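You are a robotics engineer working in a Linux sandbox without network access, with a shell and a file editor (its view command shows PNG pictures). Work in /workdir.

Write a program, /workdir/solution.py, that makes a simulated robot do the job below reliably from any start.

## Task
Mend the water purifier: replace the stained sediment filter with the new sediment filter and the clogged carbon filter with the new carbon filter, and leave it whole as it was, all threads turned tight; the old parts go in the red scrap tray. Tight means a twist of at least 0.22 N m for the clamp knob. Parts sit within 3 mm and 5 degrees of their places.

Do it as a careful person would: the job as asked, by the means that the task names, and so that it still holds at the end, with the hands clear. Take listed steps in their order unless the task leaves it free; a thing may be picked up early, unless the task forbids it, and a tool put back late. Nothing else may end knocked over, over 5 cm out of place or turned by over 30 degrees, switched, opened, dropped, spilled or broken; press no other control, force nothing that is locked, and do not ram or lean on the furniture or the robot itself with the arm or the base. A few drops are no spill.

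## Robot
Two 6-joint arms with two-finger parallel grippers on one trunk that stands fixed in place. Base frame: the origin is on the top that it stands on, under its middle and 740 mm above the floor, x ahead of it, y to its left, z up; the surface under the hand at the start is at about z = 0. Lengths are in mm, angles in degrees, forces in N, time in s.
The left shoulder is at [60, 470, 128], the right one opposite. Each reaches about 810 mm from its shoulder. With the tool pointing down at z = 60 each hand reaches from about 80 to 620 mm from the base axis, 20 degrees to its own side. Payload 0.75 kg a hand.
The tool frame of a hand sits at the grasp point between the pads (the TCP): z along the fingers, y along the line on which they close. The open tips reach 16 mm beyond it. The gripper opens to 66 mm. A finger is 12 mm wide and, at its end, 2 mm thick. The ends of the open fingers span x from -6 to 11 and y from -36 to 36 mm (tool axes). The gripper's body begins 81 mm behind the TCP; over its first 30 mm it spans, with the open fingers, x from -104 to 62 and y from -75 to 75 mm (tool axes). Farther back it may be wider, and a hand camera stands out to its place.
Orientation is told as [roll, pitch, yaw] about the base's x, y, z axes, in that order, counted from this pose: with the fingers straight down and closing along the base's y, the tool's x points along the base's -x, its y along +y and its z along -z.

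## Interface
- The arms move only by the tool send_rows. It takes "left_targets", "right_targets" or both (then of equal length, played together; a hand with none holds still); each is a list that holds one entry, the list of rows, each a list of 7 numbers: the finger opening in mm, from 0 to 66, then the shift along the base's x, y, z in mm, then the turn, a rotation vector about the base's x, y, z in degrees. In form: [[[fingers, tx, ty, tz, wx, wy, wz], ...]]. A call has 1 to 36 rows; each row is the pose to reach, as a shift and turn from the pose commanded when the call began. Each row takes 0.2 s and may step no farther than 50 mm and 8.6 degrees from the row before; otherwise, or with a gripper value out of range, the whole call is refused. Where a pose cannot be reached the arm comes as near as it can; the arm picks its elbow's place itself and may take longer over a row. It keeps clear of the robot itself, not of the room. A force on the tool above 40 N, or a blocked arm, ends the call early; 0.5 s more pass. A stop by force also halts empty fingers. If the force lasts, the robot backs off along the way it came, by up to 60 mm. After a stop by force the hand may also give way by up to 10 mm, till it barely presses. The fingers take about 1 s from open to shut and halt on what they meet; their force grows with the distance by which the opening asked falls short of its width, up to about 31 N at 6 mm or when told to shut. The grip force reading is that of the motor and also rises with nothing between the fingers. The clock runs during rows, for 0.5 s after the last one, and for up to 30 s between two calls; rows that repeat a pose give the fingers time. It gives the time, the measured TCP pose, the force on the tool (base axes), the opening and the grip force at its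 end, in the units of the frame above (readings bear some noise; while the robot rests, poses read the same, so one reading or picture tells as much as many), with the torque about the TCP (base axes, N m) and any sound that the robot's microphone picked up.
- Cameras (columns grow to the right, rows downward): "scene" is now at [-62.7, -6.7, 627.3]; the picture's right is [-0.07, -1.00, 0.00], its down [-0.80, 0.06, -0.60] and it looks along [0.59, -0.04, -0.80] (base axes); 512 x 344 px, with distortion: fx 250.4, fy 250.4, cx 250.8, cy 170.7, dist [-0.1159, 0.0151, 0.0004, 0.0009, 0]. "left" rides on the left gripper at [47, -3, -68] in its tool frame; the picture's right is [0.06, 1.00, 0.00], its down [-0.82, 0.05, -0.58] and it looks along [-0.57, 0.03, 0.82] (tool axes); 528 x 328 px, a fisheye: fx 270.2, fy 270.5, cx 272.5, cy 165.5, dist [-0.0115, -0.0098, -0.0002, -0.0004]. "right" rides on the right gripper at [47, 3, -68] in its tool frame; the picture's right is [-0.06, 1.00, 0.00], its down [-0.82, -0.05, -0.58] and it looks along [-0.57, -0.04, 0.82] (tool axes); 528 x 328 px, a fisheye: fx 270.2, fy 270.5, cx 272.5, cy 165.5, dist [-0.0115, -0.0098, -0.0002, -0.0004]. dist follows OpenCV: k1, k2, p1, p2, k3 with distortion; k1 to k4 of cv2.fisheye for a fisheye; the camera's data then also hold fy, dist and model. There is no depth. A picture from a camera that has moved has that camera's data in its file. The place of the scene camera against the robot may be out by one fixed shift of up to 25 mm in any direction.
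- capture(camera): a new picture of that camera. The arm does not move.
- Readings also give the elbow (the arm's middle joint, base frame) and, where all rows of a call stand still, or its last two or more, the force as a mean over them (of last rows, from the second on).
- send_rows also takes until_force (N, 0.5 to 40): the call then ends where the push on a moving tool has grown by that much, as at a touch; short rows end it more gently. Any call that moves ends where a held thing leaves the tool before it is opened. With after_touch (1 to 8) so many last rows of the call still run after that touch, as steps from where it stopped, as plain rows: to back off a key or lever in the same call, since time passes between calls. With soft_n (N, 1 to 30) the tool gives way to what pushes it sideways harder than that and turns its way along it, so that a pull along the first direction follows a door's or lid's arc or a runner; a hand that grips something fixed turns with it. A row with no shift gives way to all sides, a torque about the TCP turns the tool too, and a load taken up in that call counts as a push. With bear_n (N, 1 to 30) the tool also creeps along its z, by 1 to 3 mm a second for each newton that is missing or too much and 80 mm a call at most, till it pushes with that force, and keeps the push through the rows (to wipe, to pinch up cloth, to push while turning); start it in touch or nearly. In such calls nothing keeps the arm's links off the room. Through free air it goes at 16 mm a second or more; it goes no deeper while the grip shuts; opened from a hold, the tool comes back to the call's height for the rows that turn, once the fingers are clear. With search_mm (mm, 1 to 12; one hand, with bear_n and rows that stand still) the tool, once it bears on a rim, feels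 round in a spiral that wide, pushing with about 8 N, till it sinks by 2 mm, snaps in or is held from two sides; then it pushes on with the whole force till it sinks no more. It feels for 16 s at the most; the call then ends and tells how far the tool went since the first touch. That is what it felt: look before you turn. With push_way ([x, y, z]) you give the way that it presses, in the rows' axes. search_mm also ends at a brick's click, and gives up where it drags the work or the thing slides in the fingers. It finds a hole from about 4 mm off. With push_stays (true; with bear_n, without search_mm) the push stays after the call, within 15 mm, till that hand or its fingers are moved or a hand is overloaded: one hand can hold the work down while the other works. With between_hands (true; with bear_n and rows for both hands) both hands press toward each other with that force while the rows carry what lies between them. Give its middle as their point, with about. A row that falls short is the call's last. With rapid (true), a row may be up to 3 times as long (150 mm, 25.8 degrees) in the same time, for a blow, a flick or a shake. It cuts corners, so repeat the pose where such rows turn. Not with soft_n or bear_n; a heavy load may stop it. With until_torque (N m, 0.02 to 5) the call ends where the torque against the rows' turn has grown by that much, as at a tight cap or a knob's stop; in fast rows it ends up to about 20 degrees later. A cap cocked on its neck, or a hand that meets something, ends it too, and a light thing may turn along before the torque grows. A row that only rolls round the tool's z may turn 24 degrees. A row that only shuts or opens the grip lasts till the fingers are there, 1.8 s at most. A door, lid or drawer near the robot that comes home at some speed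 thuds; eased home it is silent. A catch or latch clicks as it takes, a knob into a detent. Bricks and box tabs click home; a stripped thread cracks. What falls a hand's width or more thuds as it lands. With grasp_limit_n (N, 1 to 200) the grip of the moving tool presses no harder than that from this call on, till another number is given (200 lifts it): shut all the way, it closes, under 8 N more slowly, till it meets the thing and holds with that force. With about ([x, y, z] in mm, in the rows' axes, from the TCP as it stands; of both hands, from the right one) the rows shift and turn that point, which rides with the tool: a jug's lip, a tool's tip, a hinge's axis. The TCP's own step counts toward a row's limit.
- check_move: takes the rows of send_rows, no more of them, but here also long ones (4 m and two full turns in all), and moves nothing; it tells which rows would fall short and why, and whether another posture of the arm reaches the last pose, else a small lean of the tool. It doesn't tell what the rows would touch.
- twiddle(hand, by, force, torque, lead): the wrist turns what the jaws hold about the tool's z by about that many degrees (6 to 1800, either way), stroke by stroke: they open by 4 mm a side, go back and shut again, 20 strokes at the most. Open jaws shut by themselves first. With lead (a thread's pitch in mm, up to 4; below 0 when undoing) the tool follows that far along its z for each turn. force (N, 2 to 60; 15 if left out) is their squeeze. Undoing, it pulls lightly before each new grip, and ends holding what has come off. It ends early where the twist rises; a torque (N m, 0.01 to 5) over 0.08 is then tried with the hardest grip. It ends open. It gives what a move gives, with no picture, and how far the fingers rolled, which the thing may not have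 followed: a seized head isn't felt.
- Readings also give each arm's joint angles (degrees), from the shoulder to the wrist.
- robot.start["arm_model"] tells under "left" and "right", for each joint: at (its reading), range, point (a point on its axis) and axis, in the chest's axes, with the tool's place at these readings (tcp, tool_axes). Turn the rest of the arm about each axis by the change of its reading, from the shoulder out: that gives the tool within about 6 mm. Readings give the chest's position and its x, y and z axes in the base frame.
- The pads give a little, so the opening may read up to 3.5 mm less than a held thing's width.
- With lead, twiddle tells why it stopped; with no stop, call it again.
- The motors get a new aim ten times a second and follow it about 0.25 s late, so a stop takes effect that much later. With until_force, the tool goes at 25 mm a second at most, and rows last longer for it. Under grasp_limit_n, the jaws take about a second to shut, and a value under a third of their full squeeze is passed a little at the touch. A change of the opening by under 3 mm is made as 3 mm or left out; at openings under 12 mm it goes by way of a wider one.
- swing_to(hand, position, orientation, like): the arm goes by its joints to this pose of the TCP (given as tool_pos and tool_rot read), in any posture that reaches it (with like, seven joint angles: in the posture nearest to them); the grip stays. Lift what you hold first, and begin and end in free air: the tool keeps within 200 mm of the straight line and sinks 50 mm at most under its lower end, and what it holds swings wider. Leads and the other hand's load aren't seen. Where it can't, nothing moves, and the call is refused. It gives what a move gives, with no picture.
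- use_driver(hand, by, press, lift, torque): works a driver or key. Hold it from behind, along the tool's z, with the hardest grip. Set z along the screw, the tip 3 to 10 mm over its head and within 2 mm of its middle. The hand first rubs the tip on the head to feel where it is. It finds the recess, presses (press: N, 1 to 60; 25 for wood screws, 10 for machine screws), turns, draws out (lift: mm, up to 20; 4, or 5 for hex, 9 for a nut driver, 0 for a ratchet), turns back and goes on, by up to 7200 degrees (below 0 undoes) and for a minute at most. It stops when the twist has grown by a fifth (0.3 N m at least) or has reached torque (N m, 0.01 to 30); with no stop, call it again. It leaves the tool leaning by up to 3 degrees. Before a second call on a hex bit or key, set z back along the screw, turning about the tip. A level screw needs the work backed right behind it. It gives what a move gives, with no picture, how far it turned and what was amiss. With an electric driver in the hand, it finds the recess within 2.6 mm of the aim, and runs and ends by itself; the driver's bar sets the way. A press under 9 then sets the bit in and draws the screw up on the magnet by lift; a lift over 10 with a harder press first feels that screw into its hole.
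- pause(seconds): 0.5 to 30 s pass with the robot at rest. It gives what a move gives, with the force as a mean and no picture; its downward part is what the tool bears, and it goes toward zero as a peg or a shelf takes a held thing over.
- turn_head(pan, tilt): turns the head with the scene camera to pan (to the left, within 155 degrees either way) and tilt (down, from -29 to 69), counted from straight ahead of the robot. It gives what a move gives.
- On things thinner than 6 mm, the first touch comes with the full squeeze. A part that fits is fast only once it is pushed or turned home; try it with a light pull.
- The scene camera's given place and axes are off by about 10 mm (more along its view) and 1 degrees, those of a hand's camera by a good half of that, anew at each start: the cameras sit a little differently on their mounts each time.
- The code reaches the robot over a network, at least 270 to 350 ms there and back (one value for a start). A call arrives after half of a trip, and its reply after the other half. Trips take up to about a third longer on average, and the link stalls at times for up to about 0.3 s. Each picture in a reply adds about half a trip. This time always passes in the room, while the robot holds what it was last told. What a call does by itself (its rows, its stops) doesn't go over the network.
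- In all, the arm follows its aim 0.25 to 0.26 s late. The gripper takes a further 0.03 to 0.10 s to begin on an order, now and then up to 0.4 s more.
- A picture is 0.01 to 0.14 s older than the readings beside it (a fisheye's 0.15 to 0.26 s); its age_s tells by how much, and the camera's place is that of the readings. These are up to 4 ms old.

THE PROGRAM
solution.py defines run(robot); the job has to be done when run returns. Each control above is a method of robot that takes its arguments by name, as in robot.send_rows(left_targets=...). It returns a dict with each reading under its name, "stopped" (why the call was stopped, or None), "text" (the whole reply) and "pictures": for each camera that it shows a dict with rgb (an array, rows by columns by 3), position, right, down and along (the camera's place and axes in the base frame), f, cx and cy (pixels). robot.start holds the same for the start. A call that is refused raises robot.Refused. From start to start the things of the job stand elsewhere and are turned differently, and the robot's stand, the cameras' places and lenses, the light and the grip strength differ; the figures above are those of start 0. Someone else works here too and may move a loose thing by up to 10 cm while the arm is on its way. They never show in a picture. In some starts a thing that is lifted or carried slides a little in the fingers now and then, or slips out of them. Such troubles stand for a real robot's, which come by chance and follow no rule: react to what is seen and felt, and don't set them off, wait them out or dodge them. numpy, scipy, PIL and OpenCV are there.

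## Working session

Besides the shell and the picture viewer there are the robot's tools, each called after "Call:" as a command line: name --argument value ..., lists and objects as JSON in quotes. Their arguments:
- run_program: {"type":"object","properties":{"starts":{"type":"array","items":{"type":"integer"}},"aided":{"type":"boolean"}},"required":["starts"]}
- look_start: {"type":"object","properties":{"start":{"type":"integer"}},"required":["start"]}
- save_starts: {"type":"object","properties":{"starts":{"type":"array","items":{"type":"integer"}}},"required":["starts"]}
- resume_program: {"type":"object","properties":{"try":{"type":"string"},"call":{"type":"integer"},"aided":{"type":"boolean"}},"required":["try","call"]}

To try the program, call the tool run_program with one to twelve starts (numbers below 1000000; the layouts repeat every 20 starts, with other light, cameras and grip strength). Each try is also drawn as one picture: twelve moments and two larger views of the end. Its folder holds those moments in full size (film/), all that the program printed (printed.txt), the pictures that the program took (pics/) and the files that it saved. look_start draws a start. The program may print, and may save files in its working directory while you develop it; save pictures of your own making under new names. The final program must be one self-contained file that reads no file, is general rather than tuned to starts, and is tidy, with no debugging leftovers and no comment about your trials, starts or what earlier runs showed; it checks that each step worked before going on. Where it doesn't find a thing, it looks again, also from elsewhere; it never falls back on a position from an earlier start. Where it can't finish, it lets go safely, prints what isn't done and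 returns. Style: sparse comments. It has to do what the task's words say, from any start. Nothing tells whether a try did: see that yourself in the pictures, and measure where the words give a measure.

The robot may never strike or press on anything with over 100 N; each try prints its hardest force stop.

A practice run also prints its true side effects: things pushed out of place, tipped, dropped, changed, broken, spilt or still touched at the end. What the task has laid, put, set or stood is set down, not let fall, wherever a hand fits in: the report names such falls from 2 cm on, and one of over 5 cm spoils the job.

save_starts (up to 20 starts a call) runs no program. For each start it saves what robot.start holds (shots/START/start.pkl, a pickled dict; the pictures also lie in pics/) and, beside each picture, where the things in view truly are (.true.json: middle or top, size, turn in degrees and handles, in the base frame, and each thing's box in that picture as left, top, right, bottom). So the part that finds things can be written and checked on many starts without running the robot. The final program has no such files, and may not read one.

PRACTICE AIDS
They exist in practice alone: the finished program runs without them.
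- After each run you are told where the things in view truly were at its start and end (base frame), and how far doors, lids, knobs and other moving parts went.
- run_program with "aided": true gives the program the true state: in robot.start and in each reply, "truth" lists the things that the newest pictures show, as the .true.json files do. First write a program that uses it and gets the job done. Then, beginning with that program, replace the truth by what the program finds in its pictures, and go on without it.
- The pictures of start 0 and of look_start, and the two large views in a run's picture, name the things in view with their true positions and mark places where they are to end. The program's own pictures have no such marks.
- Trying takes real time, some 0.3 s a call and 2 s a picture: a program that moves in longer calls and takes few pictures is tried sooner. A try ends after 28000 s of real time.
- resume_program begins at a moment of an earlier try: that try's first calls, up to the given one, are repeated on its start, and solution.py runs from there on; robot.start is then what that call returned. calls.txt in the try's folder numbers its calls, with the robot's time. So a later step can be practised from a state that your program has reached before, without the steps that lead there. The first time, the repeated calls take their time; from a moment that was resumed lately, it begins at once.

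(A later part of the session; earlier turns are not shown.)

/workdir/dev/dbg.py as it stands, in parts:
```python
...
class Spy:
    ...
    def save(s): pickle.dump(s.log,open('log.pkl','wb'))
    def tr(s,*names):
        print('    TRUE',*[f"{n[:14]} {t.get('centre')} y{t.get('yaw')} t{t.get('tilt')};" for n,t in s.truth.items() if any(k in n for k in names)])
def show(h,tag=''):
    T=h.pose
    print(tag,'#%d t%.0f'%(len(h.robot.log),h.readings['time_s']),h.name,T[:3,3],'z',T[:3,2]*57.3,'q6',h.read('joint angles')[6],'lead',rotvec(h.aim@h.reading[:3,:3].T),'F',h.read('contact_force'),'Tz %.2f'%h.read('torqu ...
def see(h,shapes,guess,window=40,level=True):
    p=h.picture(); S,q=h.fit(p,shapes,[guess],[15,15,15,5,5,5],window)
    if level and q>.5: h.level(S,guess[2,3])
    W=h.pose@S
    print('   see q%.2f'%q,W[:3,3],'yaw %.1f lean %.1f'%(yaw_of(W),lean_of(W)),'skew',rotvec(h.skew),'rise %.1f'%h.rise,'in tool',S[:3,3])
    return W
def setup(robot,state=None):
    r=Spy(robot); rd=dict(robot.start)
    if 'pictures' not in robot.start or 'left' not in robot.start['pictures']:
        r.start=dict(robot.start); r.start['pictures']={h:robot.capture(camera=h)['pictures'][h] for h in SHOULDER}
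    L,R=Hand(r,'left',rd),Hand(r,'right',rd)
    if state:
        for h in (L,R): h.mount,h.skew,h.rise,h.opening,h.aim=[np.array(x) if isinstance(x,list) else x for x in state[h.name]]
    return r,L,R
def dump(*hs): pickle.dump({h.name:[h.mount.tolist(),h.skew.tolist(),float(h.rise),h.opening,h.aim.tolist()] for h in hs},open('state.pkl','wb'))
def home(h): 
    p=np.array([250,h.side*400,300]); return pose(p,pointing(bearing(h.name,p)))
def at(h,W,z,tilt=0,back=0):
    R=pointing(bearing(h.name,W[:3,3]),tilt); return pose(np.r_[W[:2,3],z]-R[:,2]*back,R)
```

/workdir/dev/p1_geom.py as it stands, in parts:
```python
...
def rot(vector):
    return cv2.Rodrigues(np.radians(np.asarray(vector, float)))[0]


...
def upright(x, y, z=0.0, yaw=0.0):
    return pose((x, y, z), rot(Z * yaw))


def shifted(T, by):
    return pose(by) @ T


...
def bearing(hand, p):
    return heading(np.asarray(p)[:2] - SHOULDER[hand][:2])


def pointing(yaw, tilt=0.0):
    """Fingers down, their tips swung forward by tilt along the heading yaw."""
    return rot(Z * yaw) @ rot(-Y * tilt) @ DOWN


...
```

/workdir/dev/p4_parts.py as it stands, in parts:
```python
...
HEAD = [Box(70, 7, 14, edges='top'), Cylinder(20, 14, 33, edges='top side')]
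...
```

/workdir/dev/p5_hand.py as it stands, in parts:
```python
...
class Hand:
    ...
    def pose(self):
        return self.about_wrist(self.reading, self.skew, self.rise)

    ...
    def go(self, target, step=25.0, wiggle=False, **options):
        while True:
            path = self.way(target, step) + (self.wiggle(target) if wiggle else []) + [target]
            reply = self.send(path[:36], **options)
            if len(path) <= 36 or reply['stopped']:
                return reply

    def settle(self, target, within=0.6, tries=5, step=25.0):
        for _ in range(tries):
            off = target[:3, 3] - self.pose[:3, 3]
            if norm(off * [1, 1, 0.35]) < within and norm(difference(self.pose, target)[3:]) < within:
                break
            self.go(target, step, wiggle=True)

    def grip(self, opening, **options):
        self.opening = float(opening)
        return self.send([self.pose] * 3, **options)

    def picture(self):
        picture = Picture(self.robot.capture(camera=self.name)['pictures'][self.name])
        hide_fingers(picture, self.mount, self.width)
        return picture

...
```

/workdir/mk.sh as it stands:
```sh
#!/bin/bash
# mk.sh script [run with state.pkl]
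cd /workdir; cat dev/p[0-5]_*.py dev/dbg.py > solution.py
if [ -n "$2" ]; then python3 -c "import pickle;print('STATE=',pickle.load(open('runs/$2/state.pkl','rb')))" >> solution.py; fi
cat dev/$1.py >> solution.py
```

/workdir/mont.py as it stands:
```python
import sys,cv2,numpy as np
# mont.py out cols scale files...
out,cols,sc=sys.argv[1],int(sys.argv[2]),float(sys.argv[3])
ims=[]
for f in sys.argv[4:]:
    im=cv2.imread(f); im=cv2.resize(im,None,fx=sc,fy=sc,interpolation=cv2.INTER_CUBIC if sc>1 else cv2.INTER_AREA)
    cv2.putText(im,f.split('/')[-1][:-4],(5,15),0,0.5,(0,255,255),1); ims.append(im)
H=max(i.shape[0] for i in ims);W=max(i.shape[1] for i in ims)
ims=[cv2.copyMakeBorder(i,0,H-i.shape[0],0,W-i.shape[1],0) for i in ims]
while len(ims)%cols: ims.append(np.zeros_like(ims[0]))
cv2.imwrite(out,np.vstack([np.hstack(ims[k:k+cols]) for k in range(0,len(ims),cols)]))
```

View /workdir/start0/pics/000_scene.png

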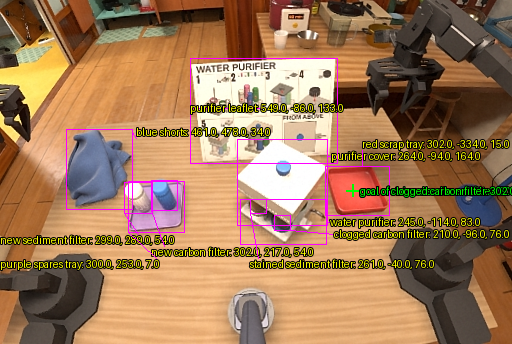

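```bash
cd /workdir && cat runs/012_start14/printed.txt | tail -60; ls runs/012_start14 runs/012_start14/pics; cat shots/14/pics/*scene.true.json | head -80
```

```text
   see q0.50 [301.9  31.4 129.9] yaw -72.8 lean 5.6 skew [0. 0. 0.] rise 0.0 in tool [ -9.3   3.2 116.2]
   see q0.59 [283.6  21.1 129.9] yaw -71.6 lean 0.0 skew [1.6 2.4 0. ] rise 6.8 in tool [ 18.3   2.  103.7]
   see q0.83 [281.2  24.8 129.9] yaw -72.2 lean 0.0 skew [2.7 1.7 0. ] rise 7.1 in tool [16.5 -1.5 75.6]
 #12 t32 right [281.9  26.7 207.3] z [  3.5  10.2 -56.3] q6 -0.2 lead [ 1.7 -0.7 -0.4] F [-4.2 -7.9 -4.4] Tz 0.02 w 65.9 0.0
grip #13 t35 right [282.2  27.2 207.5] z [  3.6  10.3 -56.3] q6 -0.2 lead [ 1.6 -0.7 -0.3] F [-2.7 -7.2  0. ] Tz 0.03 w 32.8 32.9
   see q0.83 [280.8  24.7 130. ] yaw -72.1 lean 0.1 skew [2.7 1.7 0. ] rise 7.1 in tool [17.5 -1.2 75.6]
   STOP 18 stopped in row 8 (right hand): the force on the tool changed by as muc
   see q0.63 [285.8  28.5 123.9] yaw -69.6 lean 0.0 skew [-1.5  1.7  0. ] rise 1.7 in tool [-10.   10.6  76.2]
   see q0.72 [286.3  25.5 122.9] yaw -71.0 lean 2.1 skew [-1.5  1.7  0. ] rise 1.7 in tool [ 1.3 -2.5 73.6]
   see q0.64 [286.   27.3 121.6] yaw -71.9 lean 1.0 skew [-1.5  1.7  0. ] rise 1.7 in tool [ 1.8 -1.3 73.3]
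   see q0.63 [286.   27.5 123.3] yaw -69.7 lean 0.7 skew [-1.5  1.7  0. ] rise 1.7 in tool [-0.9 -1.6 73.4]
   see q0.89 [287.   25.1 122.5] yaw -70.9 lean 3.1 skew [-1.5  1.7  0. ] rise 1.7 in tool [-1.   4.2 71.9]
   see q0.79 [286.6  25.4 122.8] yaw -70.7 lean 2.9 skew [-1.5  1.7  0. ] rise 1.7 in tool [ 2.4  0.2 73.3]
   see q0.84 [297.6  16.  123.9] yaw -70.8 lean 0.0 skew [-0.3 -1.   0. ] rise 2.3 in tool [ 2.4  0.3 73.4]
pre #43 t133 left [298.7  15.1 174. ] z [  0.2  -0.4 -57.3] q6 -160.1 lead [-1.6 -0.8 -0. ] F [  4.7 -10.3   2.6] Tz 0.00 w 48.1 0.1
 turn #45 t139 left [297.9  14.8 175. ] z [  0.3  -0.3 -57.3] q6 159.5 lead [-1.6 -0.7  0.5] F [-1.5  1.6 -3.2] Tz -0.15 w 32.8 32.6
    TRUE water purifier [304.0, -10.0, 83.0] y-70.0 t0; filter head [295.0, 16.0, 136.0] y-70.0 t0; clamp knob [295.0, 16.0, 164.0] y-110.0 t0;
pre #53 t164 left [297.7  16.8 176.6] z [  0.1   0.1 -57.3] q6 -160.2 lead [-1.5 -0.8  0.3] F [-2.2  5.7 -2.3] Tz -0.01 w 47.7 0.1
 turn #55 t170 left [297.7  15.9 177.4] z [  0.4  -0.  -57.3] q6 159.5 lead [-1.4 -0.6  0.8] F [-3.3  8.7 -3. ] Tz -0.12 w 32.3 32.4
    TRUE water purifier [304.0, -10.0, 83.0] y-70.0 t0; filter head [295.0, 16.0, 136.0] y-70.0 t0; clamp knob [295.0, 16.0, 165.0] y-150.0 t0;
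pre #63 t195 left [297.7  15.7 178.7] z [  0.1  -0.1 -57.3] q6 -159.8 lead [-1.2 -0.5  0.1] F [-0.2 -0.1  0.8] Tz -0.03 w 48.3 0.1
 turn #65 t201 left [298.1  15.5 179.3] z [  0.1  -0.2 -57.3] q6 159.6 lead [-1.1 -0.5  0.5] F [ 3.2 -5.5  2. ] Tz -0.11 w 32.3 33.4
    TRUE water purifier [304.0, -10.0, 83.0] y-70.0 t0; filter head [295.0, 16.0, 136.0] y-70.0 t0; clamp knob [295.0, 16.0, 166.0] y168.0 t0;
pre #68 t207 left [297.3  16.3 176. ] z [ -0.2   0.  -57.3] q6 -159.7 lead [-1.3 -0.8 -0.2] F [ 0.7 -3.2  1.2] Tz 0.07 w 48.3 0.0
 turn #70 t214 left [297.9  15.5 177.1] z [ -0.   -0.1 -57.3] q6 159.6 lead [-1.2 -0.6  0.5] F [ 6.  -8.2  1.7] Tz -0.10 w 32.3 33.5
    TRUE water purifier [304.0, -10.0, 83.0] y-70.0 t0; filter head [295.0, 16.0, 136.0] y-70.0 t0; clamp knob [295.0, 16.0, 167.0] y123.0 t0;
pre #73 t220 left [297.9  15.8 178.1] z [ -0.1  -0.  -57.3] q6 -159.7 lead [-1.2 -0.7 -0.2] F [ 1.8 -2.8 -0.5] Tz 0.06 w 48.3 0.0
 turn #75 t226 left [298.1  14.7 179. ] z [ -0.   -0.2 -57.3] q6 159.6 lead [-1.1 -0.6  0.6] F [-3.8  7.4 -3.1] Tz -0.13 w 32.5 33.4
    TRUE water purifier [304.0, -10.0, 83.0] y-70.0 t0; filter head [295.0, 16.0, 136.0] y-70.0 t0; clamp knob [295.0, 16.0, 168.0] y78.0 t0;
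pre #83 t252 left [297.4  17.3 178.8] z [ -0.1   0.3 -57.3] q6 -160.1 lead [-1.8 -0.9  0.2] F [-0.4 -0.3 -1.4] Tz -0.01 w 48.3 0.1
 turn #85 t258 left [298.2  15.1 179.8] z [  0.1  -0.4 -57.3] q6 159.2 lead [-1.2 -0.7  0.8] F [ 1.2 -0.3 -0.7] Tz -0.12 w 32.3 33.5
    TRUE water purifier [304.0, -10.0, 83.0] y-70.0 t0; filter head [295.0, 16.0, 136.0] y-70.0 t0; clamp knob [295.0, 16.0, 169.0] y32.0 t0;
pre #93 t282 left [298.7  14.2 180. ] z [  0.2  -0.5 -57.3] q6 -160.2 lead [-1.3 -0.7  0.1] F [ 5.  -9.6  3.1] Tz -0.01 w 48.3 0.1
 turn #95 t288 left [298.3  14.4 181.3] z [  0.1  -0.3 -57.3] q6 159.4 lead [-1.5 -0.8  0.7] F [ 0.9 -0.8 -0.3] Tz -0.08 w 32.5 32.9
    TRUE water purifier [304.0, -10.0, 83.0] y-70.0 t0; filter head [295.0, 16.0, 136.0] y-70.0 t0; clamp knob [295.0, 16.0, 170.0] y-10.0 t0;
pre #103 t313 left [297.3  15.6 181. ] z [ -0.1  -0.2 -57.3] q6 -159.9 lead [-1.3 -0.7  0.1] F [ 3.  -6.4  2.1] Tz -0.04 w 47.7 0.1
 turn #105 t318 left [297.3  15.9 184.9] z [ -0.1  -0.3 -57.3] q6 159.7 lead [-1.2 -0.8  0.4] F [-0.2 -0.3  0.2] Tz -0.10 w 33.6 32.4
    TRUE water purifier [304.0, -10.0, 83.0] y-70.0 t0; filter head [295.0, 16.0, 136.0] y-70.0 t0; clamp knob [295.0, 16.0, 170.0] y-52.0 t0;
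runs/012_start14:
calls.txt
film
film.png
log.pkl
pics
printed.txt
solution.py
state.pkl

runs/012_start14/pics:
000_left.json
000_left.png
000_right.json
000_right.png
000_scene.json
000_scene.png
002_left.json
002_left.png
005_right.json
005_right.png
008_right.json
008_right.png
012_right.json
012_right.png
016_right.json
016_right.png
019_right.json
019_right.png
032_left.json
032_left.png
038_left.json
038_left.png
041_left.json
041_left.png
047_left.json
047_left.png
050_left.json
050_left.png
053_left.json
053_left.png
054_left.json
054_left.png
067_left.json
067_left.png
080_left.json
080_left.png
093_left.json
093_left.png
099_left.json
099_left.png
105_left.json
105_left.png
117_left.json
117_left.png
129_left.json
129_left.png
141_left.json
141_left.png
{"time_s": 0.0, "things": [{"name": "water purifier", "centre": [304.0, -10.0, 83.0], "size": [207.0, 152.0, 166.0], "yaw": -70.0, "tilt": 0, "foot_top_z": [0.0, 166.0], "box": [193, 188, 285, 268]}, {"name": "new sediment filter", "centre": [364.0, 335.0, 54.0], "size": [44.0, 44.0, 100.0], "yaw": 40.0, "tilt": 0, "foot_top_z": [4.0, 104.0], "box": [86, 181, 118, 217]}, {"name": "new carbon filter", "centre": [383.0, 266.0, 54.0], "size": [44.0, 44.0, 100.0], "yaw": -89.0, "tilt": 0, "foot_top_z": [4.0, 104.0], "box": [115, 174, 145, 210]}, {"name": "purifier cover", "centre": [295.0, 16.0, 164.0], "size": [150.0, 150.0, 78.0], "yaw": -70.0, "tilt": 0, "foot_top_z": [125.0, 203.0], "box": [181, 150, 279, 245]}, {"name": "stained sediment filter", "centre": [246.0, 39.0, 76.0], "size": [44.0, 44.0, 100.0], "yaw": -70.0, "tilt": 0, "foot_top_z": [26.0, 126.0], "box": [212, 236, 232, 253]}, {"name": "clogged carbon filter", "centre": [272.0, -33.0, 76.0], "size": [44.0, 44.0, 100.0], "yaw": -70.0, "tilt": 0, "foot_top_z":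 [26.0, 126.0], "box": [244, 225, 264, 240]}, {"name": "scrap", "top": [324.0, -313.0, 4.0], "size": [142.0, 142.0], "yaw": -116.0}, {"name": "red scrap tray", "centre": [324.0, -313.0, 15.0], "size": [150.0, 150.0, 30.0], "yaw": -116.0, "tilt": 0, "foot_top_z": [0.0, 30.0], "box": [329, 177, 399, 246]}, {"name": "purple spares tray", "centre": [382.0, 302.0, 7.0], "size": [150.0, 150.0, 13.0], "yaw": -89.0, "tilt": 0, "foot_top_z": [0.0, 13.0], "box": [88, 178, 155, 232]}, {"name": "purifier leaflet", "centre": [603.0, -51.0, 133.0], "size": [420.0, 193.0, 265.0], "yaw": -88.0, "tilt": 0, "foot_top_z": [0.0, 265.0], "box": [172, 50, 333, 167]}]}
```

```bash
cd /workdir && tail -3 runs/012_start14/calls.txt; cat > dev/e11.py <<'EOF'
def run(robot):
    r,L,R=setup(robot,STATE)
    h=L; W=upright(298,15.5,119,-70)
    h.settle(at(h,W,179),step=6); show(h,'pre'); h.picture(); r.tr('knob','head','water')
    h.grip(0); show(h,'grip'); h.picture(); r.tr('knob','head','water')
    h.go(shifted(h.pose,Z*12),3); show(h,'lift'); h.picture(); r.tr('knob','head','water')
    h.go(shifted(h.pose,Z*30),8); show(h,'lift'); h.picture(); r.tr('knob','head','water')
    P=upright(150,400)
    h.go(at(h,P,220)); h.go(at(h,P,45)); h.go(at(h,P,10),4,until_force=6); show(h,'down'); h.picture(); r.tr('knob')
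    h.grip(55); h.go(shifted(h.pose,Z*30),8); h.picture(); r.tr('knob')
    h.go(at(h,P,220)); h.go(at(h,W,220)); W=see(h,HEAD,W,20)
    h.settle(at(h,W,185),1); W=see(h,HEAD,W,10); r.tr('head')
    h.opening=60
    h.settle(at(h,W,154)@pose(-X*2),step=8); W=see(h,HEAD,W,0); show(h)
    h.grip(0); show(h,'grip'); see(h,HEAD,W,0,False); r.tr('head','water')
    h.go(shifted(h.pose,Z*12),3); show(h,'lift'); h.picture(); r.tr('head','water','filter')
    h.go(shifted(h.pose,Z*48),5); show(h,'lift'); h.picture(); r.tr('head','water','filter')
    dump(L,R); r.save()
EOF
./mk.sh e11 012_start14
```

```text
106 320.1 s send_rows
107 324.3 s send_rows
108 324.6 s capture
```

Call:
resume_program --try "runs/012_start14" --call 108 --aided true

```text
start 14: the program crashed; ended at 325 s after 0 calls; force stops 0; side effects: none; picture: runs/013_start14/film.png
truly, at the start (base frame, mm): water purifier middle [304.0, -10.0, 83.0], turned -70.0 degrees; new sediment filter middle [364.0, 335.0, 54.0], turned 40.0 degrees; new carbon filter middle [383.0, 266.0, 54.0], turned -89.0 degrees; purifier cover middle [295.0, 16.0, 164.0], turned -70.0 degrees; stained sediment filter middle [246.0, 39.0, 76.0], turned -70.0 degrees; clogged carbon filter middle [272.0, -33.0, 76.0], turned -70.0 degrees; scrap top [324.0, -313.0, 4.0], turned -116.0 degrees; red scrap tray middle [324.0, -313.0, 15.0], turned -116.0 degrees; purple spares tray middle [382.0, 302.0, 7.0], turned -89.0 degrees; purifier leaflet middle [603.0, -51.0, 133.0], turned -88.0 degrees
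truly, at the end (base frame, mm): water purifier middle [304.0, -10.0, 83.0], turned -70.0 degrees; new sediment filter middle [364.0, 335.0, 54.0], turned 40.0 degrees; new carbon filter middle [383.0, 266.0, 54.0], turned -89.0 degrees; filter head middle [295.0, 16.0, 136.0], turned -70.0 degrees; purifier cover middle [82.0, -209.0, 39.0], turned -50.0 degrees; clamp knob middle [295.0, 16.0, 170.0], turned -52.0 degrees; stained sediment filter middle [246.0, 39.0, 76.0], turned -70.0 degrees; clogged carbon filter middle [272.0, -33.0, 76.0], turned -70.0 degrees; scrap top [324.0, -313.0, 4.0], turned -116.0 degrees; red scrap tray middle [324.0, -313.0, 15.0], turned -116.0 degrees; purifier leaflet middle [603.0, -51.0, 133.0], turned -88.0 degrees; purple spares tray middle [382.0, 302.0, 7.0], turned -89.0 degrees
Traceback (most recent call last):
  File "solution.py", line 600, in run
    r,L,R=setup(robot,STATE)
          ~~~~~^^^^^^^^^^^^^
  File "solution.py", line 589, in setup
    L,R=Hand(r,'left',rd),Hand(r,'right',rd)
                          ~~~~^^^^^^^^^^^^^^
  File "solution.py", line 446, in __init__
    self.mount = inv(Picture(robot.start['pictures'][name]).pose) @ self.reading
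                             ~~~~~~~~~~~~~~~~~~~~~~~^^^^^^
KeyError: 'right'
```

```bash
cd /workdir && sed -i "s/if 'pictures' not in robot.start or 'left' not in robot.start\['pictures'\]:/if not {'left','right'}<=set(robot.start.get('pictures',{})):/" dev/dbg.py && ./mk.sh e11 012_start14
```

```text
(no output)
```

Call:
resume_program --try "runs/012_start14" --call 108 --aided true

```text
start 14: the program ran to its end; ended at 419 s after 40 calls; force stops 0; side effects: wp head is still touched; wp knob is still touched; picture: runs/014_start14/film.png
truly, at the start (base frame, mm): water purifier middle [304.0, -10.0, 83.0], turned -70.0 degrees; new sediment filter middle [364.0, 335.0, 54.0], turned 40.0 degrees; new carbon filter middle [383.0, 266.0, 54.0], turned -89.0 degrees; purifier cover middle [295.0, 16.0, 164.0], turned -70.0 degrees; stained sediment filter middle [246.0, 39.0, 76.0], turned -70.0 degrees; clogged carbon filter middle [272.0, -33.0, 76.0], turned -70.0 degrees; scrap top [324.0, -313.0, 4.0], turned -116.0 degrees; red scrap tray middle [324.0, -313.0, 15.0], turned -116.0 degrees; purple spares tray middle [382.0, 302.0, 7.0], turned -89.0 degrees; purifier leaflet middle [603.0, -51.0, 133.0], turned -88.0 degrees
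truly, at the end (base frame, mm): water purifier middle [304.0, -10.0, 83.0], turned -70.0 degrees; new sediment filter middle [364.0, 335.0, 54.0], turned 40.0 degrees; new carbon filter middle [383.0, 266.0, 54.0], turned -89.0 degrees; filter head middle [295.0, 14.0, 194.0], turned -73.0 degrees; purifier cover middle [82.0, -209.0, 39.0], turned -50.0 degrees; clamp knob middle [151.0, 397.0, 91.0], turned -22.0 degrees; stained sediment filter middle [246.0, 39.0, 76.0], turned -70.0 degrees; clogged carbon filter middle [272.0, -33.0, 76.0], turned -70.0 degrees; scrap top [324.0, -313.0, 4.0], turned -116.0 degrees; red scrap tray middle [324.0, -313.0, 15.0], turned -116.0 degrees; purifier leaflet middle [603.0, -51.0, 133.0], turned -88.0 degrees; purple spares tray middle [382.0, 302.0, 7.0], turned -89.0 degrees
t0; clamp knob [295.0, 16.0, 170.0] y-49.0 t0;
lift #10 t357 left [297.4  17.1 190.9] z [  0.    0.1 -57.3] q6 -0.1 lead [-1.6 -0.6  0.3] F [-4.5 10.2 -5.3] Tz -0.03 w 33.6 33.1
    TRUE water purifier [304.0, -10.0, 83.0] y-70.0 t0; filter head [295.0, 16.0, 136.0] y-70.0 t0; clamp knob [295.0, 16.0, 182.0] y-49.0 t0;
lift #12 t360 left [297.7  17.4 221.8] z [  0.1   0.  -57.3] q6 0.0 lead [-1.5 -0.5  0.2] F [-6.7 11.6 -6. ] Tz 0.00 w 33.6 32.9
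    TRUE water purifier [304.0, -10.0, 83.0] y-70.0 t0; filter head [295.0, 16.0, 136.0] y-70.0 t0; clamp knob [295.0, 16.0, 213.0] y-49.0 t0;
down #16 t369 left [149.2 400.7 103.2] z [  0.5  -0.4 -57.3] q6 0.1 lead [0.5 0.8 0.3] F [-0.3 -0.7  2.9] Tz 0.08 w 33.6 33.6
    TRUE clamp knob [146.0, 400.0, 95.0] y-24.0 t1;
    TRUE clamp knob [151.0, 398.0, 92.0] y-22.0 t19;
   see q0.70 [293.2  17.1 119. ] yaw -70.5 lean 0.0 skew [-1.  -0.6 -0. ] rise -2.9 in tool [ 0.6 -3.6 91.6]
   see q0.67 [293.2  16.3 119. ] yaw -70.5 lean 0.0 skew [-1.2 -0.7  0. ] rise -2.6 in tool [ 0.2  0.5 67. ]
    TRUE filter head [295.0, 16.0, 136.0] y-70.0 t0;
   see q0.68 [299.7  18.1 119. ] yaw -71.2 lean 0.0 skew [ 0.2 -0.8  0. ] rise -3.0 in tool [ 1.7  1.2 35. ]
 #32 t409 left [298.5  15.9 154. ] z [  1.5   0.3 -57.3] q6 -0.1 lead [-0.4 -0.1  0.1] F [-1.9  2.3 -0.5] Tz -0.02 w 60.5 0.1
grip #33 t412 left [298.5  16.4 153.9] z [  1.4   0.4 -57.3] q6 0.0 lead [-0.6 -0.2  0.1] F [ 2.1 -3.3  4.8] Tz 0.04 w 40.7 32.7
   see q0.72 [299.5  17.1 118.9] yaw -71.8 lean 0.1 skew [ 0.2 -0.8  0. ] rise -3.0 in tool [ 0.3  0.4 35. ]
    TRUE water purifier [304.0, -10.0, 83.0] y-70.0 t0; filter head [294.0, 15.0, 136.0] y-71.0 t0;
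lift #35 t414 left [298.1  17.7 164.1] z [  1.1   0.8 -57.3] q6 -0.1 lead [-0.9 -0.5  0.1] F [-5.4 11.2 -5.7] Tz 0.05 w 40.3 32.0
    TRUE water purifier [304.0, -10.0, 83.0] y-70.0 t0; new sediment f [364.0, 335.0, 54.0] y40.0 t0; new carbon fil [383.0, 266.0, 54.0] y-89.0 t0; filter head [294.0, 16.0, 146.0] y-73.0 t0; stained sedime [246.0, 39.0, 76.0] y-70.0 t0; clogged carbon [272.0, -33.0, 76.0] y-70.0 t0;
lift #37 t419 left [299.1  16.2 212.1] z [  1.1   0.8 -57.3] q6 -0.4 lead [-0.9 -0.5  0.1] F [-5.5 11.7 -7.3] Tz 0.03 w 40.3 31.6
    TRUE water purifier [304.0, -10.0, 83.0] y-70.0 t0; new sediment f [364.0, 335.0, 54.0] y40.0 t0; new carbon fil [383.0, 266.0, 54.0] y-89.0 t0; filter head [295.0, 14.0, 194.0] y-73.0 t0; stained sedime [246.0, 39.0, 76.0] y-70.0 t0; clogged carbon [272.0, -33.0, 76.0] y-70.0 t0;
```

```bash
cd /workdir && cat runs/014_start14/printed.txt | head -12; ls runs/014_start14/pics; python3 mont.py v/m.png 3 1 $(ls runs/014_start14/pics/*left.png | tail -9)
```

```text
pre #6 t352 left [298.   17.2 178.5] z [ -0.2   0.4 -57.3] q6 -0.1 lead [-1.9 -0.9  0.2] F [-4.   7.3 -3.7] Tz -0.06 w 47.7 0.0
    TRUE water purifier [304.0, -10.0, 83.0] y-70.0 t0; filter head [295.0, 16.0, 136.0] y-70.0 t0; clamp knob [295.0, 16.0, 170.0] y-52.0 t0;
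grip #8 t355 left [298.   16.4 178.7] z [ -0.1   0.3 -57.3] q6 -0.1 lead [-1.8 -0.7  0.3] F [ 2.1 -1.7  1. ] Tz -0.05 w 33.6 32.9
    TRUE water purifier [304.0, -10.0, 83.0] y-70.0 t0; filter head [295.0, 16.0, 136.0] y-70.0 t0; clamp knob [295.0, 16.0, 170.0] y-49.0 t0;
lift #10 t357 left [297.4  17.1 190.9] z [  0.    0.1 -57.3] q6 -0.1 lead [-1.6 -0.6  0.3] F [-4.5 10.2 -5.3] Tz -0.03 w 33.6 33.1
    TRUE water purifier [304.0, -10.0, 83.0] y-70.0 t0; filter head [295.0, 16.0, 136.0] y-70.0 t0; clamp knob [295.0, 16.0, 182.0] y-49.0 t0;
lift #12 t360 left [297.7  17.4 221.8] z [  0.1   0.  -57.3] q6 0.0 lead [-1.5 -0.5  0.2] F [-6.7 11.6 -6. ] Tz 0.00 w 33.6 32.9
    TRUE water purifier [304.0, -10.0, 83.0] y-70.0 t0; filter head [295.0, 16.0, 136.0] y-70.0 t0; clamp knob [295.0, 16.0, 213.0] y-49.0 t0;
down #16 t369 left [149.2 400.7 103.2] z [  0.5  -0.4 -57.3] q6 0.1 lead [0.5 0.8 0.3] F [-0.3 -0.7  2.9] Tz 0.08 w 33.6 33.6
    TRUE clamp knob [146.0, 400.0, 95.0] y-24.0 t1;
    TRUE clamp knob [151.0, 398.0, 92.0] y-22.0 t19;
   see q0.70 [293.2  17.1 119. ] yaw -70.5 lean 0.0 skew [-1.  -0.6 -0. ] rise -2.9 in tool [ 0.6 -3.6 91.6]
143_left.json
143_left.png
144_left.json
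144_left.png
145_right.json
145_right.png
153_left.json
153_left.png
155_left.json
155_left.png
157_left.json
157_left.png
159_left.json
159_left.png
164_left.json
164_left.png
167_left.json
167_left.png
170_left.json
170_left.png
177_left.json
177_left.png
181_left.json
181_left.png
183_left.json
183_left.png
185_left.json
185_left.png
187_left.json
187_left.png
```

View /workdir/v/m.png

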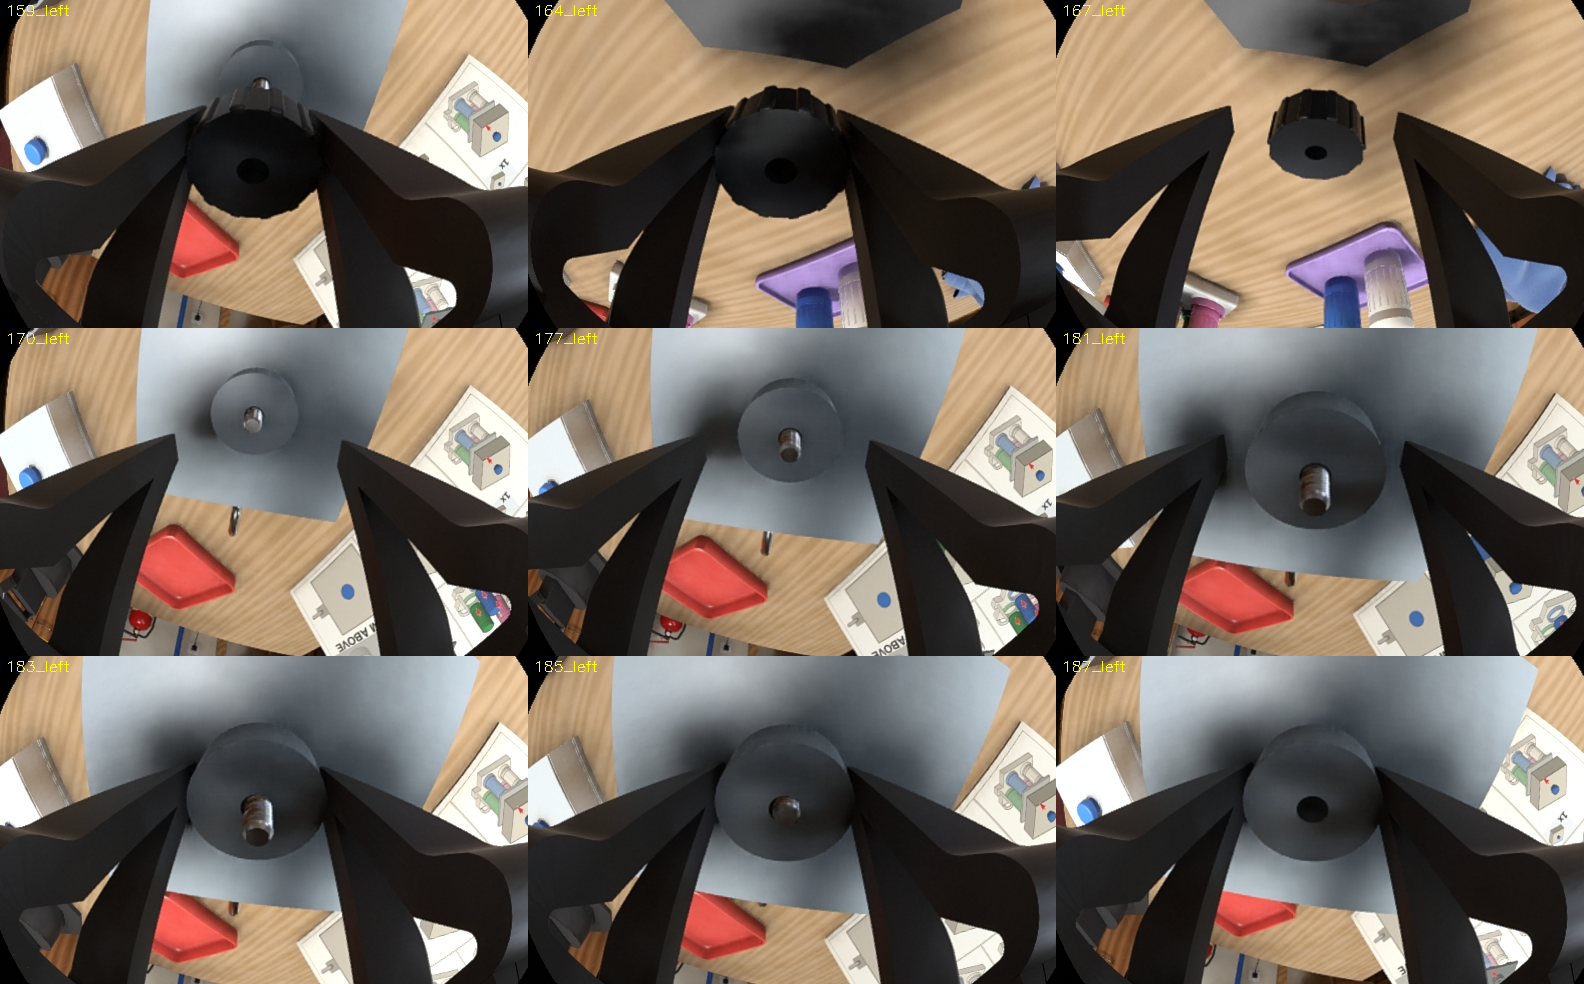

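```bash
cd /workdir && cat > dev/e11.py <<'EOF'
def run(robot):
    r,L,R=setup(robot,STATE)
    h=L; W=upright(298,15.5,119,-70)
    h.settle(at(h,W,179),step=6); show(h,'pre')
    h.grip(0); show(h,'grip')
    h.go(shifted(h.pose,Z*40),8); show(h,'lift'); h.picture(); r.tr('knob','head','water')
    P=upright(200,300)
    h.go(at(h,P,220)); h.go(at(h,P,45)); h.go(at(h,P,10),4,until_force=6); show(h,'down'); h.picture(); r.tr('knob')
    h.grip(55); h.go(shifted(h.pose,Z*30),8); h.picture(); r.tr('knob')
    h.go(at(h,P,220)); h.go(at(h,W,220)); W=see(h,HEAD,W,20)
    h.settle(at(h,W,185),1); W=see(h,HEAD,W,10); r.tr('head')
    h.opening=60
    h.settle(at(h,W,154)@pose(-X*2),step=8); W=see(h,HEAD,W,0); show(h)
    h.grip(0); show(h,'grip'); see(h,HEAD,W,0,False); r.tr('head','water')
    h.go(shifted(h.pose,Z*70),5); show(h,'lift'); h.picture(); r.tr('head','water','filter')
    h.go(shifted(h.pose,Z*60))
    for back,z,tilt in ((200,150,75),(170,120,90),(260,200,60)):
        d=rot(Z*bearing('right',W[:3,3]))@X
        R.go(pose(np.r_[W[:2,3],z]-d*back,pointing(bearing('right',W[:3,3]),tilt))); show(R); R.picture(); r.tr('head')
    R.go(home(R))
    P=upright(60,180)
    h.go(at(h,P,250)); h.go(at(h,P,60)); h.go(at(h,P,20),4,until_force=6); show(h,'down'); h.picture(); r.tr('head')
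    h.grip(60); h.go(shifted(h.pose,Z*30),8); h.picture(); r.tr('head')
    h.go(at(h,P,240))
    for z,tilt,back in ((200,10,50),(150,20,80),(120,30,120),(195,0,0)):
        h.go(at(h,W,z,tilt,back)); show(h); h.picture()
    h.go(home(h))
    for z,tilt,back in ((200,10,50),(150,20,80),(120,30,120),(100,50,150)):
        R.go(at(R,W,z,tilt,back)); show(R); R.picture()
    R.go(home(R)); r.capture(camera='scene')
    dump(L,R); r.save()
EOF
./mk.sh e11 012_start14
```

```text
(no output)
```

Call:
resume_program --try "runs/012_start14" --call 108 --aided true

```text
start 14: the program ran to its end; ended at 478 s after 70 calls; force stops 0; side effects: none; picture: runs/015_start14/film.png
truly, at the start (base frame, mm): water purifier middle [304.0, -10.0, 83.0], turned -70.0 degrees; new sediment filter middle [364.0, 335.0, 54.0], turned 40.0 degrees; new carbon filter middle [383.0, 266.0, 54.0], turned -89.0 degrees; purifier cover middle [295.0, 16.0, 164.0], turned -70.0 degrees; stained sediment filter middle [246.0, 39.0, 76.0], turned -70.0 degrees; clogged carbon filter middle [272.0, -33.0, 76.0], turned -70.0 degrees; scrap top [324.0, -313.0, 4.0], turned -116.0 degrees; red scrap tray middle [324.0, -313.0, 15.0], turned -116.0 degrees; purple spares tray middle [382.0, 302.0, 7.0], turned -89.0 degrees; purifier leaflet middle [603.0, -51.0, 133.0], turned -88.0 degrees
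truly, at the end (base frame, mm): water purifier middle [304.0, -10.0, 83.0], turned -70.0 degrees; new sediment filter middle [364.0, 335.0, 54.0], turned 40.0 degrees; new carbon filter middle [383.0, 266.0, 54.0], turned -89.0 degrees; membrane filter middle [343.0, -7.0, 76.0], turned -70.0 degrees; mineral filter middle [318.0, 65.0, 76.0], turned -70.0 degrees; filter head middle [59.0, 188.0, 17.0], turned -97.0 degrees; purifier cover middle [82.0, -209.0, 39.0], turned -50.0 degrees; clamp knob middle [198.0, 303.0, 11.0], turned -35.0 degrees; stained sediment filter middle [246.0, 39.0, 76.0], turned -70.0 degrees; clogged carbon filter middle [272.0, -33.0, 76.0], turned -70.0 degrees; scrap top [324.0, -313.0, 4.0], turned -116.0 degrees; red scrap tray middle [324.0, -313.0, 15.0], turned -116.0 degrees; purple spares tray middle [382.0, 302.0, 7.0], turned -89.0 degrees; blue shorts middle [511.0, 528.0, 34.0], its own corners (two of the hem, then the upper outer ends) [[521.0, 574.0, 1.0], [392.0, 565.0, 1.0], [393.0, 460.0, 6.0], [541.0, 435.0, 2.0]], the middle of its top edge [435.0, 508.0, 1.0], 18% lying open
0.08 w 41.2 32.6
   see q0.69 [295.5  13.6 119.2] yaw -70.7 lean 0.8 skew [-0.9 -1.4  0. ] rise -2.8 in tool [ 3.2 -0.4 35.3]
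    TRUE water purifier [304.0, -10.0, 83.0] y-70.0 t0; filter head [294.0, 16.0, 136.0] y-70.0 t0;
lift #32 t418 left [298.2  10.2 226.5] z [  0.5  -0.1 -57.3] q6 -0.5 lead [-1.2 -0.6 -0.2] F [-5.8  9.7 -6.4] Tz 0.09 w 41.2 32.6
    TRUE water purifier [304.0, -10.0, 83.0] y-70.0 t0; new sediment f [364.0, 335.0, 54.0] y40.0 t0; new carbon fil [383.0, 266.0, 54.0] y-89.0 t0; filter head [295.0, 14.0, 208.0] y-70.0 t0; stained sedime [246.0, 39.0, 76.0] y-70.0 t0; clogged carbon [272.0, -33.0, 76.0] y-70.0 t0;
 #35 t424 right [ 218.3 -213.9  183.3] z [ 23.1  45.3 -26.4] q6 -81.9 lead [ 0.8 -0.3 -0.8] F [1.9 0.  2.1] Tz 0.06 w 65.7 0.1
    TRUE filter head [296.0, 12.0, 224.0] y-70.0 t0;
 #37 t425 right [ 217.3 -211.2  181.2] z [ 23.1  45.6 -25.9] q6 -93.3 lead [ 0.8 -0.3 -0.8] F [-0.3  2.3  1.3] Tz -0.03 w 65.7 0.2
    TRUE filter head [296.0, 12.0, 224.0] y-70.0 t0;
 #39 t427 right [ 213.9 -213.1  180.5] z [ 23.1  45.3 -26.4] q6 -84.9 lead [ 0.9 -0.2 -0.8] F [3.  0.9 1.6] Tz 0.02 w 65.7 0.0
    TRUE filter head [296.0, 12.0, 224.0] y-70.0 t0;
   STOP 44 stopped in row 12 (left hand): the force on the tool changed by as muc
down #44 t439 left [ 58.8 181.3  36.2] z [  0.1  -0.2 -57.3] q6 0.5 lead [ 0.2 -0.3  0.7] F [-0.1 -1.3 -0.8] Tz -0.07 w 41.2 32.8
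    TRUE filter head [58.0, 187.0, 17.0] y-97.0 t0;
    TRUE filter head [59.0, 188.0, 17.0] y-97.0 t0;
 #50 t451 left [289.2  18.8 249.6] z [  4.6  -9.3 -56.4] q6 -0.9 lead [-0.7 -0.6  0.6] F [-5.5  9.4 -5.2] Tz -0.05 w 60.1 0.1
 #52 t453 left [282.9  34.7 220.6] z [  8.7 -17.  -54. ] q6 0.1 lead [-1.2 -0.9  0.6] F [ 3.6 -8.4  3.7] Tz -0.09 w 60.1 0.0
 #54 t455 left [269.3  68.  224.8] z [ 13.3 -25.5 -49.6] q6 -0.1 lead [-1.2 -0.7  0.6] F [ 2.7 -6.5  1.4] Tz -0.02 w 60.1 0.0
 #56 t457 left [295.5  15.7 198.7] z [  0.2  -0.5 -57.3] q6 0.4 lead [-0.7 -0.6 -0.1] F [-4.9  9.1 -4.4] Tz 0.07 w 60.1 0.1
 #59 t467 right [294.5   4.9 243. ] z [  3.7   8.7 -56.5] q6 -0.6 lead [ 1.2 -1.1 -0.3] F [ -5.  -11.3  -5.5] Tz 0.05 w 65.7 0.1
 #61 t469 right [285.7  -8.4 219. ] z [  8.4  17.1 -54. ] q6 0.1 lead [ 1.7 -1.3 -0.3] F [4.  9.1 1.9] Tz 0.05 w 65.7 0.0
 #63 t470 right [268.2 -40.8 227.3] z [ 12.6  25.8 -49.6] q6 0.6 lead [ 1.6 -1.2 -0.4] F [3.  7.3 2.1] Tz -0.07 w 65.7 0.1
 #65 t473 right [243.2 -90.2 200.6] z [ 19.2  39.7 -36.6] q6 4.2 lead [ 1.4 -1.1 -0.6] F [1.6 5.6 1.5] Tz -0.02 w 65.7 0.0
```

```bash
cd /workdir && ls runs/015_start14/pics/*.png | tr '\n' ' '; python3 mont.py v/m.png 3 1.1 $(ls runs/015_start14/pics/*.png | tail -14)
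```

```text
runs/015_start14/pics/143_left.png runs/015_start14/pics/144_left.png runs/015_start14/pics/145_right.png runs/015_start14/pics/155_left.png runs/015_start14/pics/160_left.png runs/015_start14/pics/163_left.png runs/015_start14/pics/166_left.png runs/015_start14/pics/171_left.png runs/015_start14/pics/178_left.png runs/015_start14/pics/180_left.png runs/015_start14/pics/182_left.png runs/015_start14/pics/185_right.png runs/015_start14/pics/187_right.png runs/015_start14/pics/189_right.png runs/015_start14/pics/195_left.png runs/015_start14/pics/198_left.png runs/015_start14/pics/201_left.png runs/015_start14/pics/203_left.png runs/015_start14/pics/205_left.png runs/015_start14/pics/208_left.png runs/015_start14/pics/211_right.png runs/015_start14/pics/213_right.png runs/015_start14/pics/215_right.png runs/015_start14/pics/217_right.png runs/015_start14/pics/219_scene.png 
```

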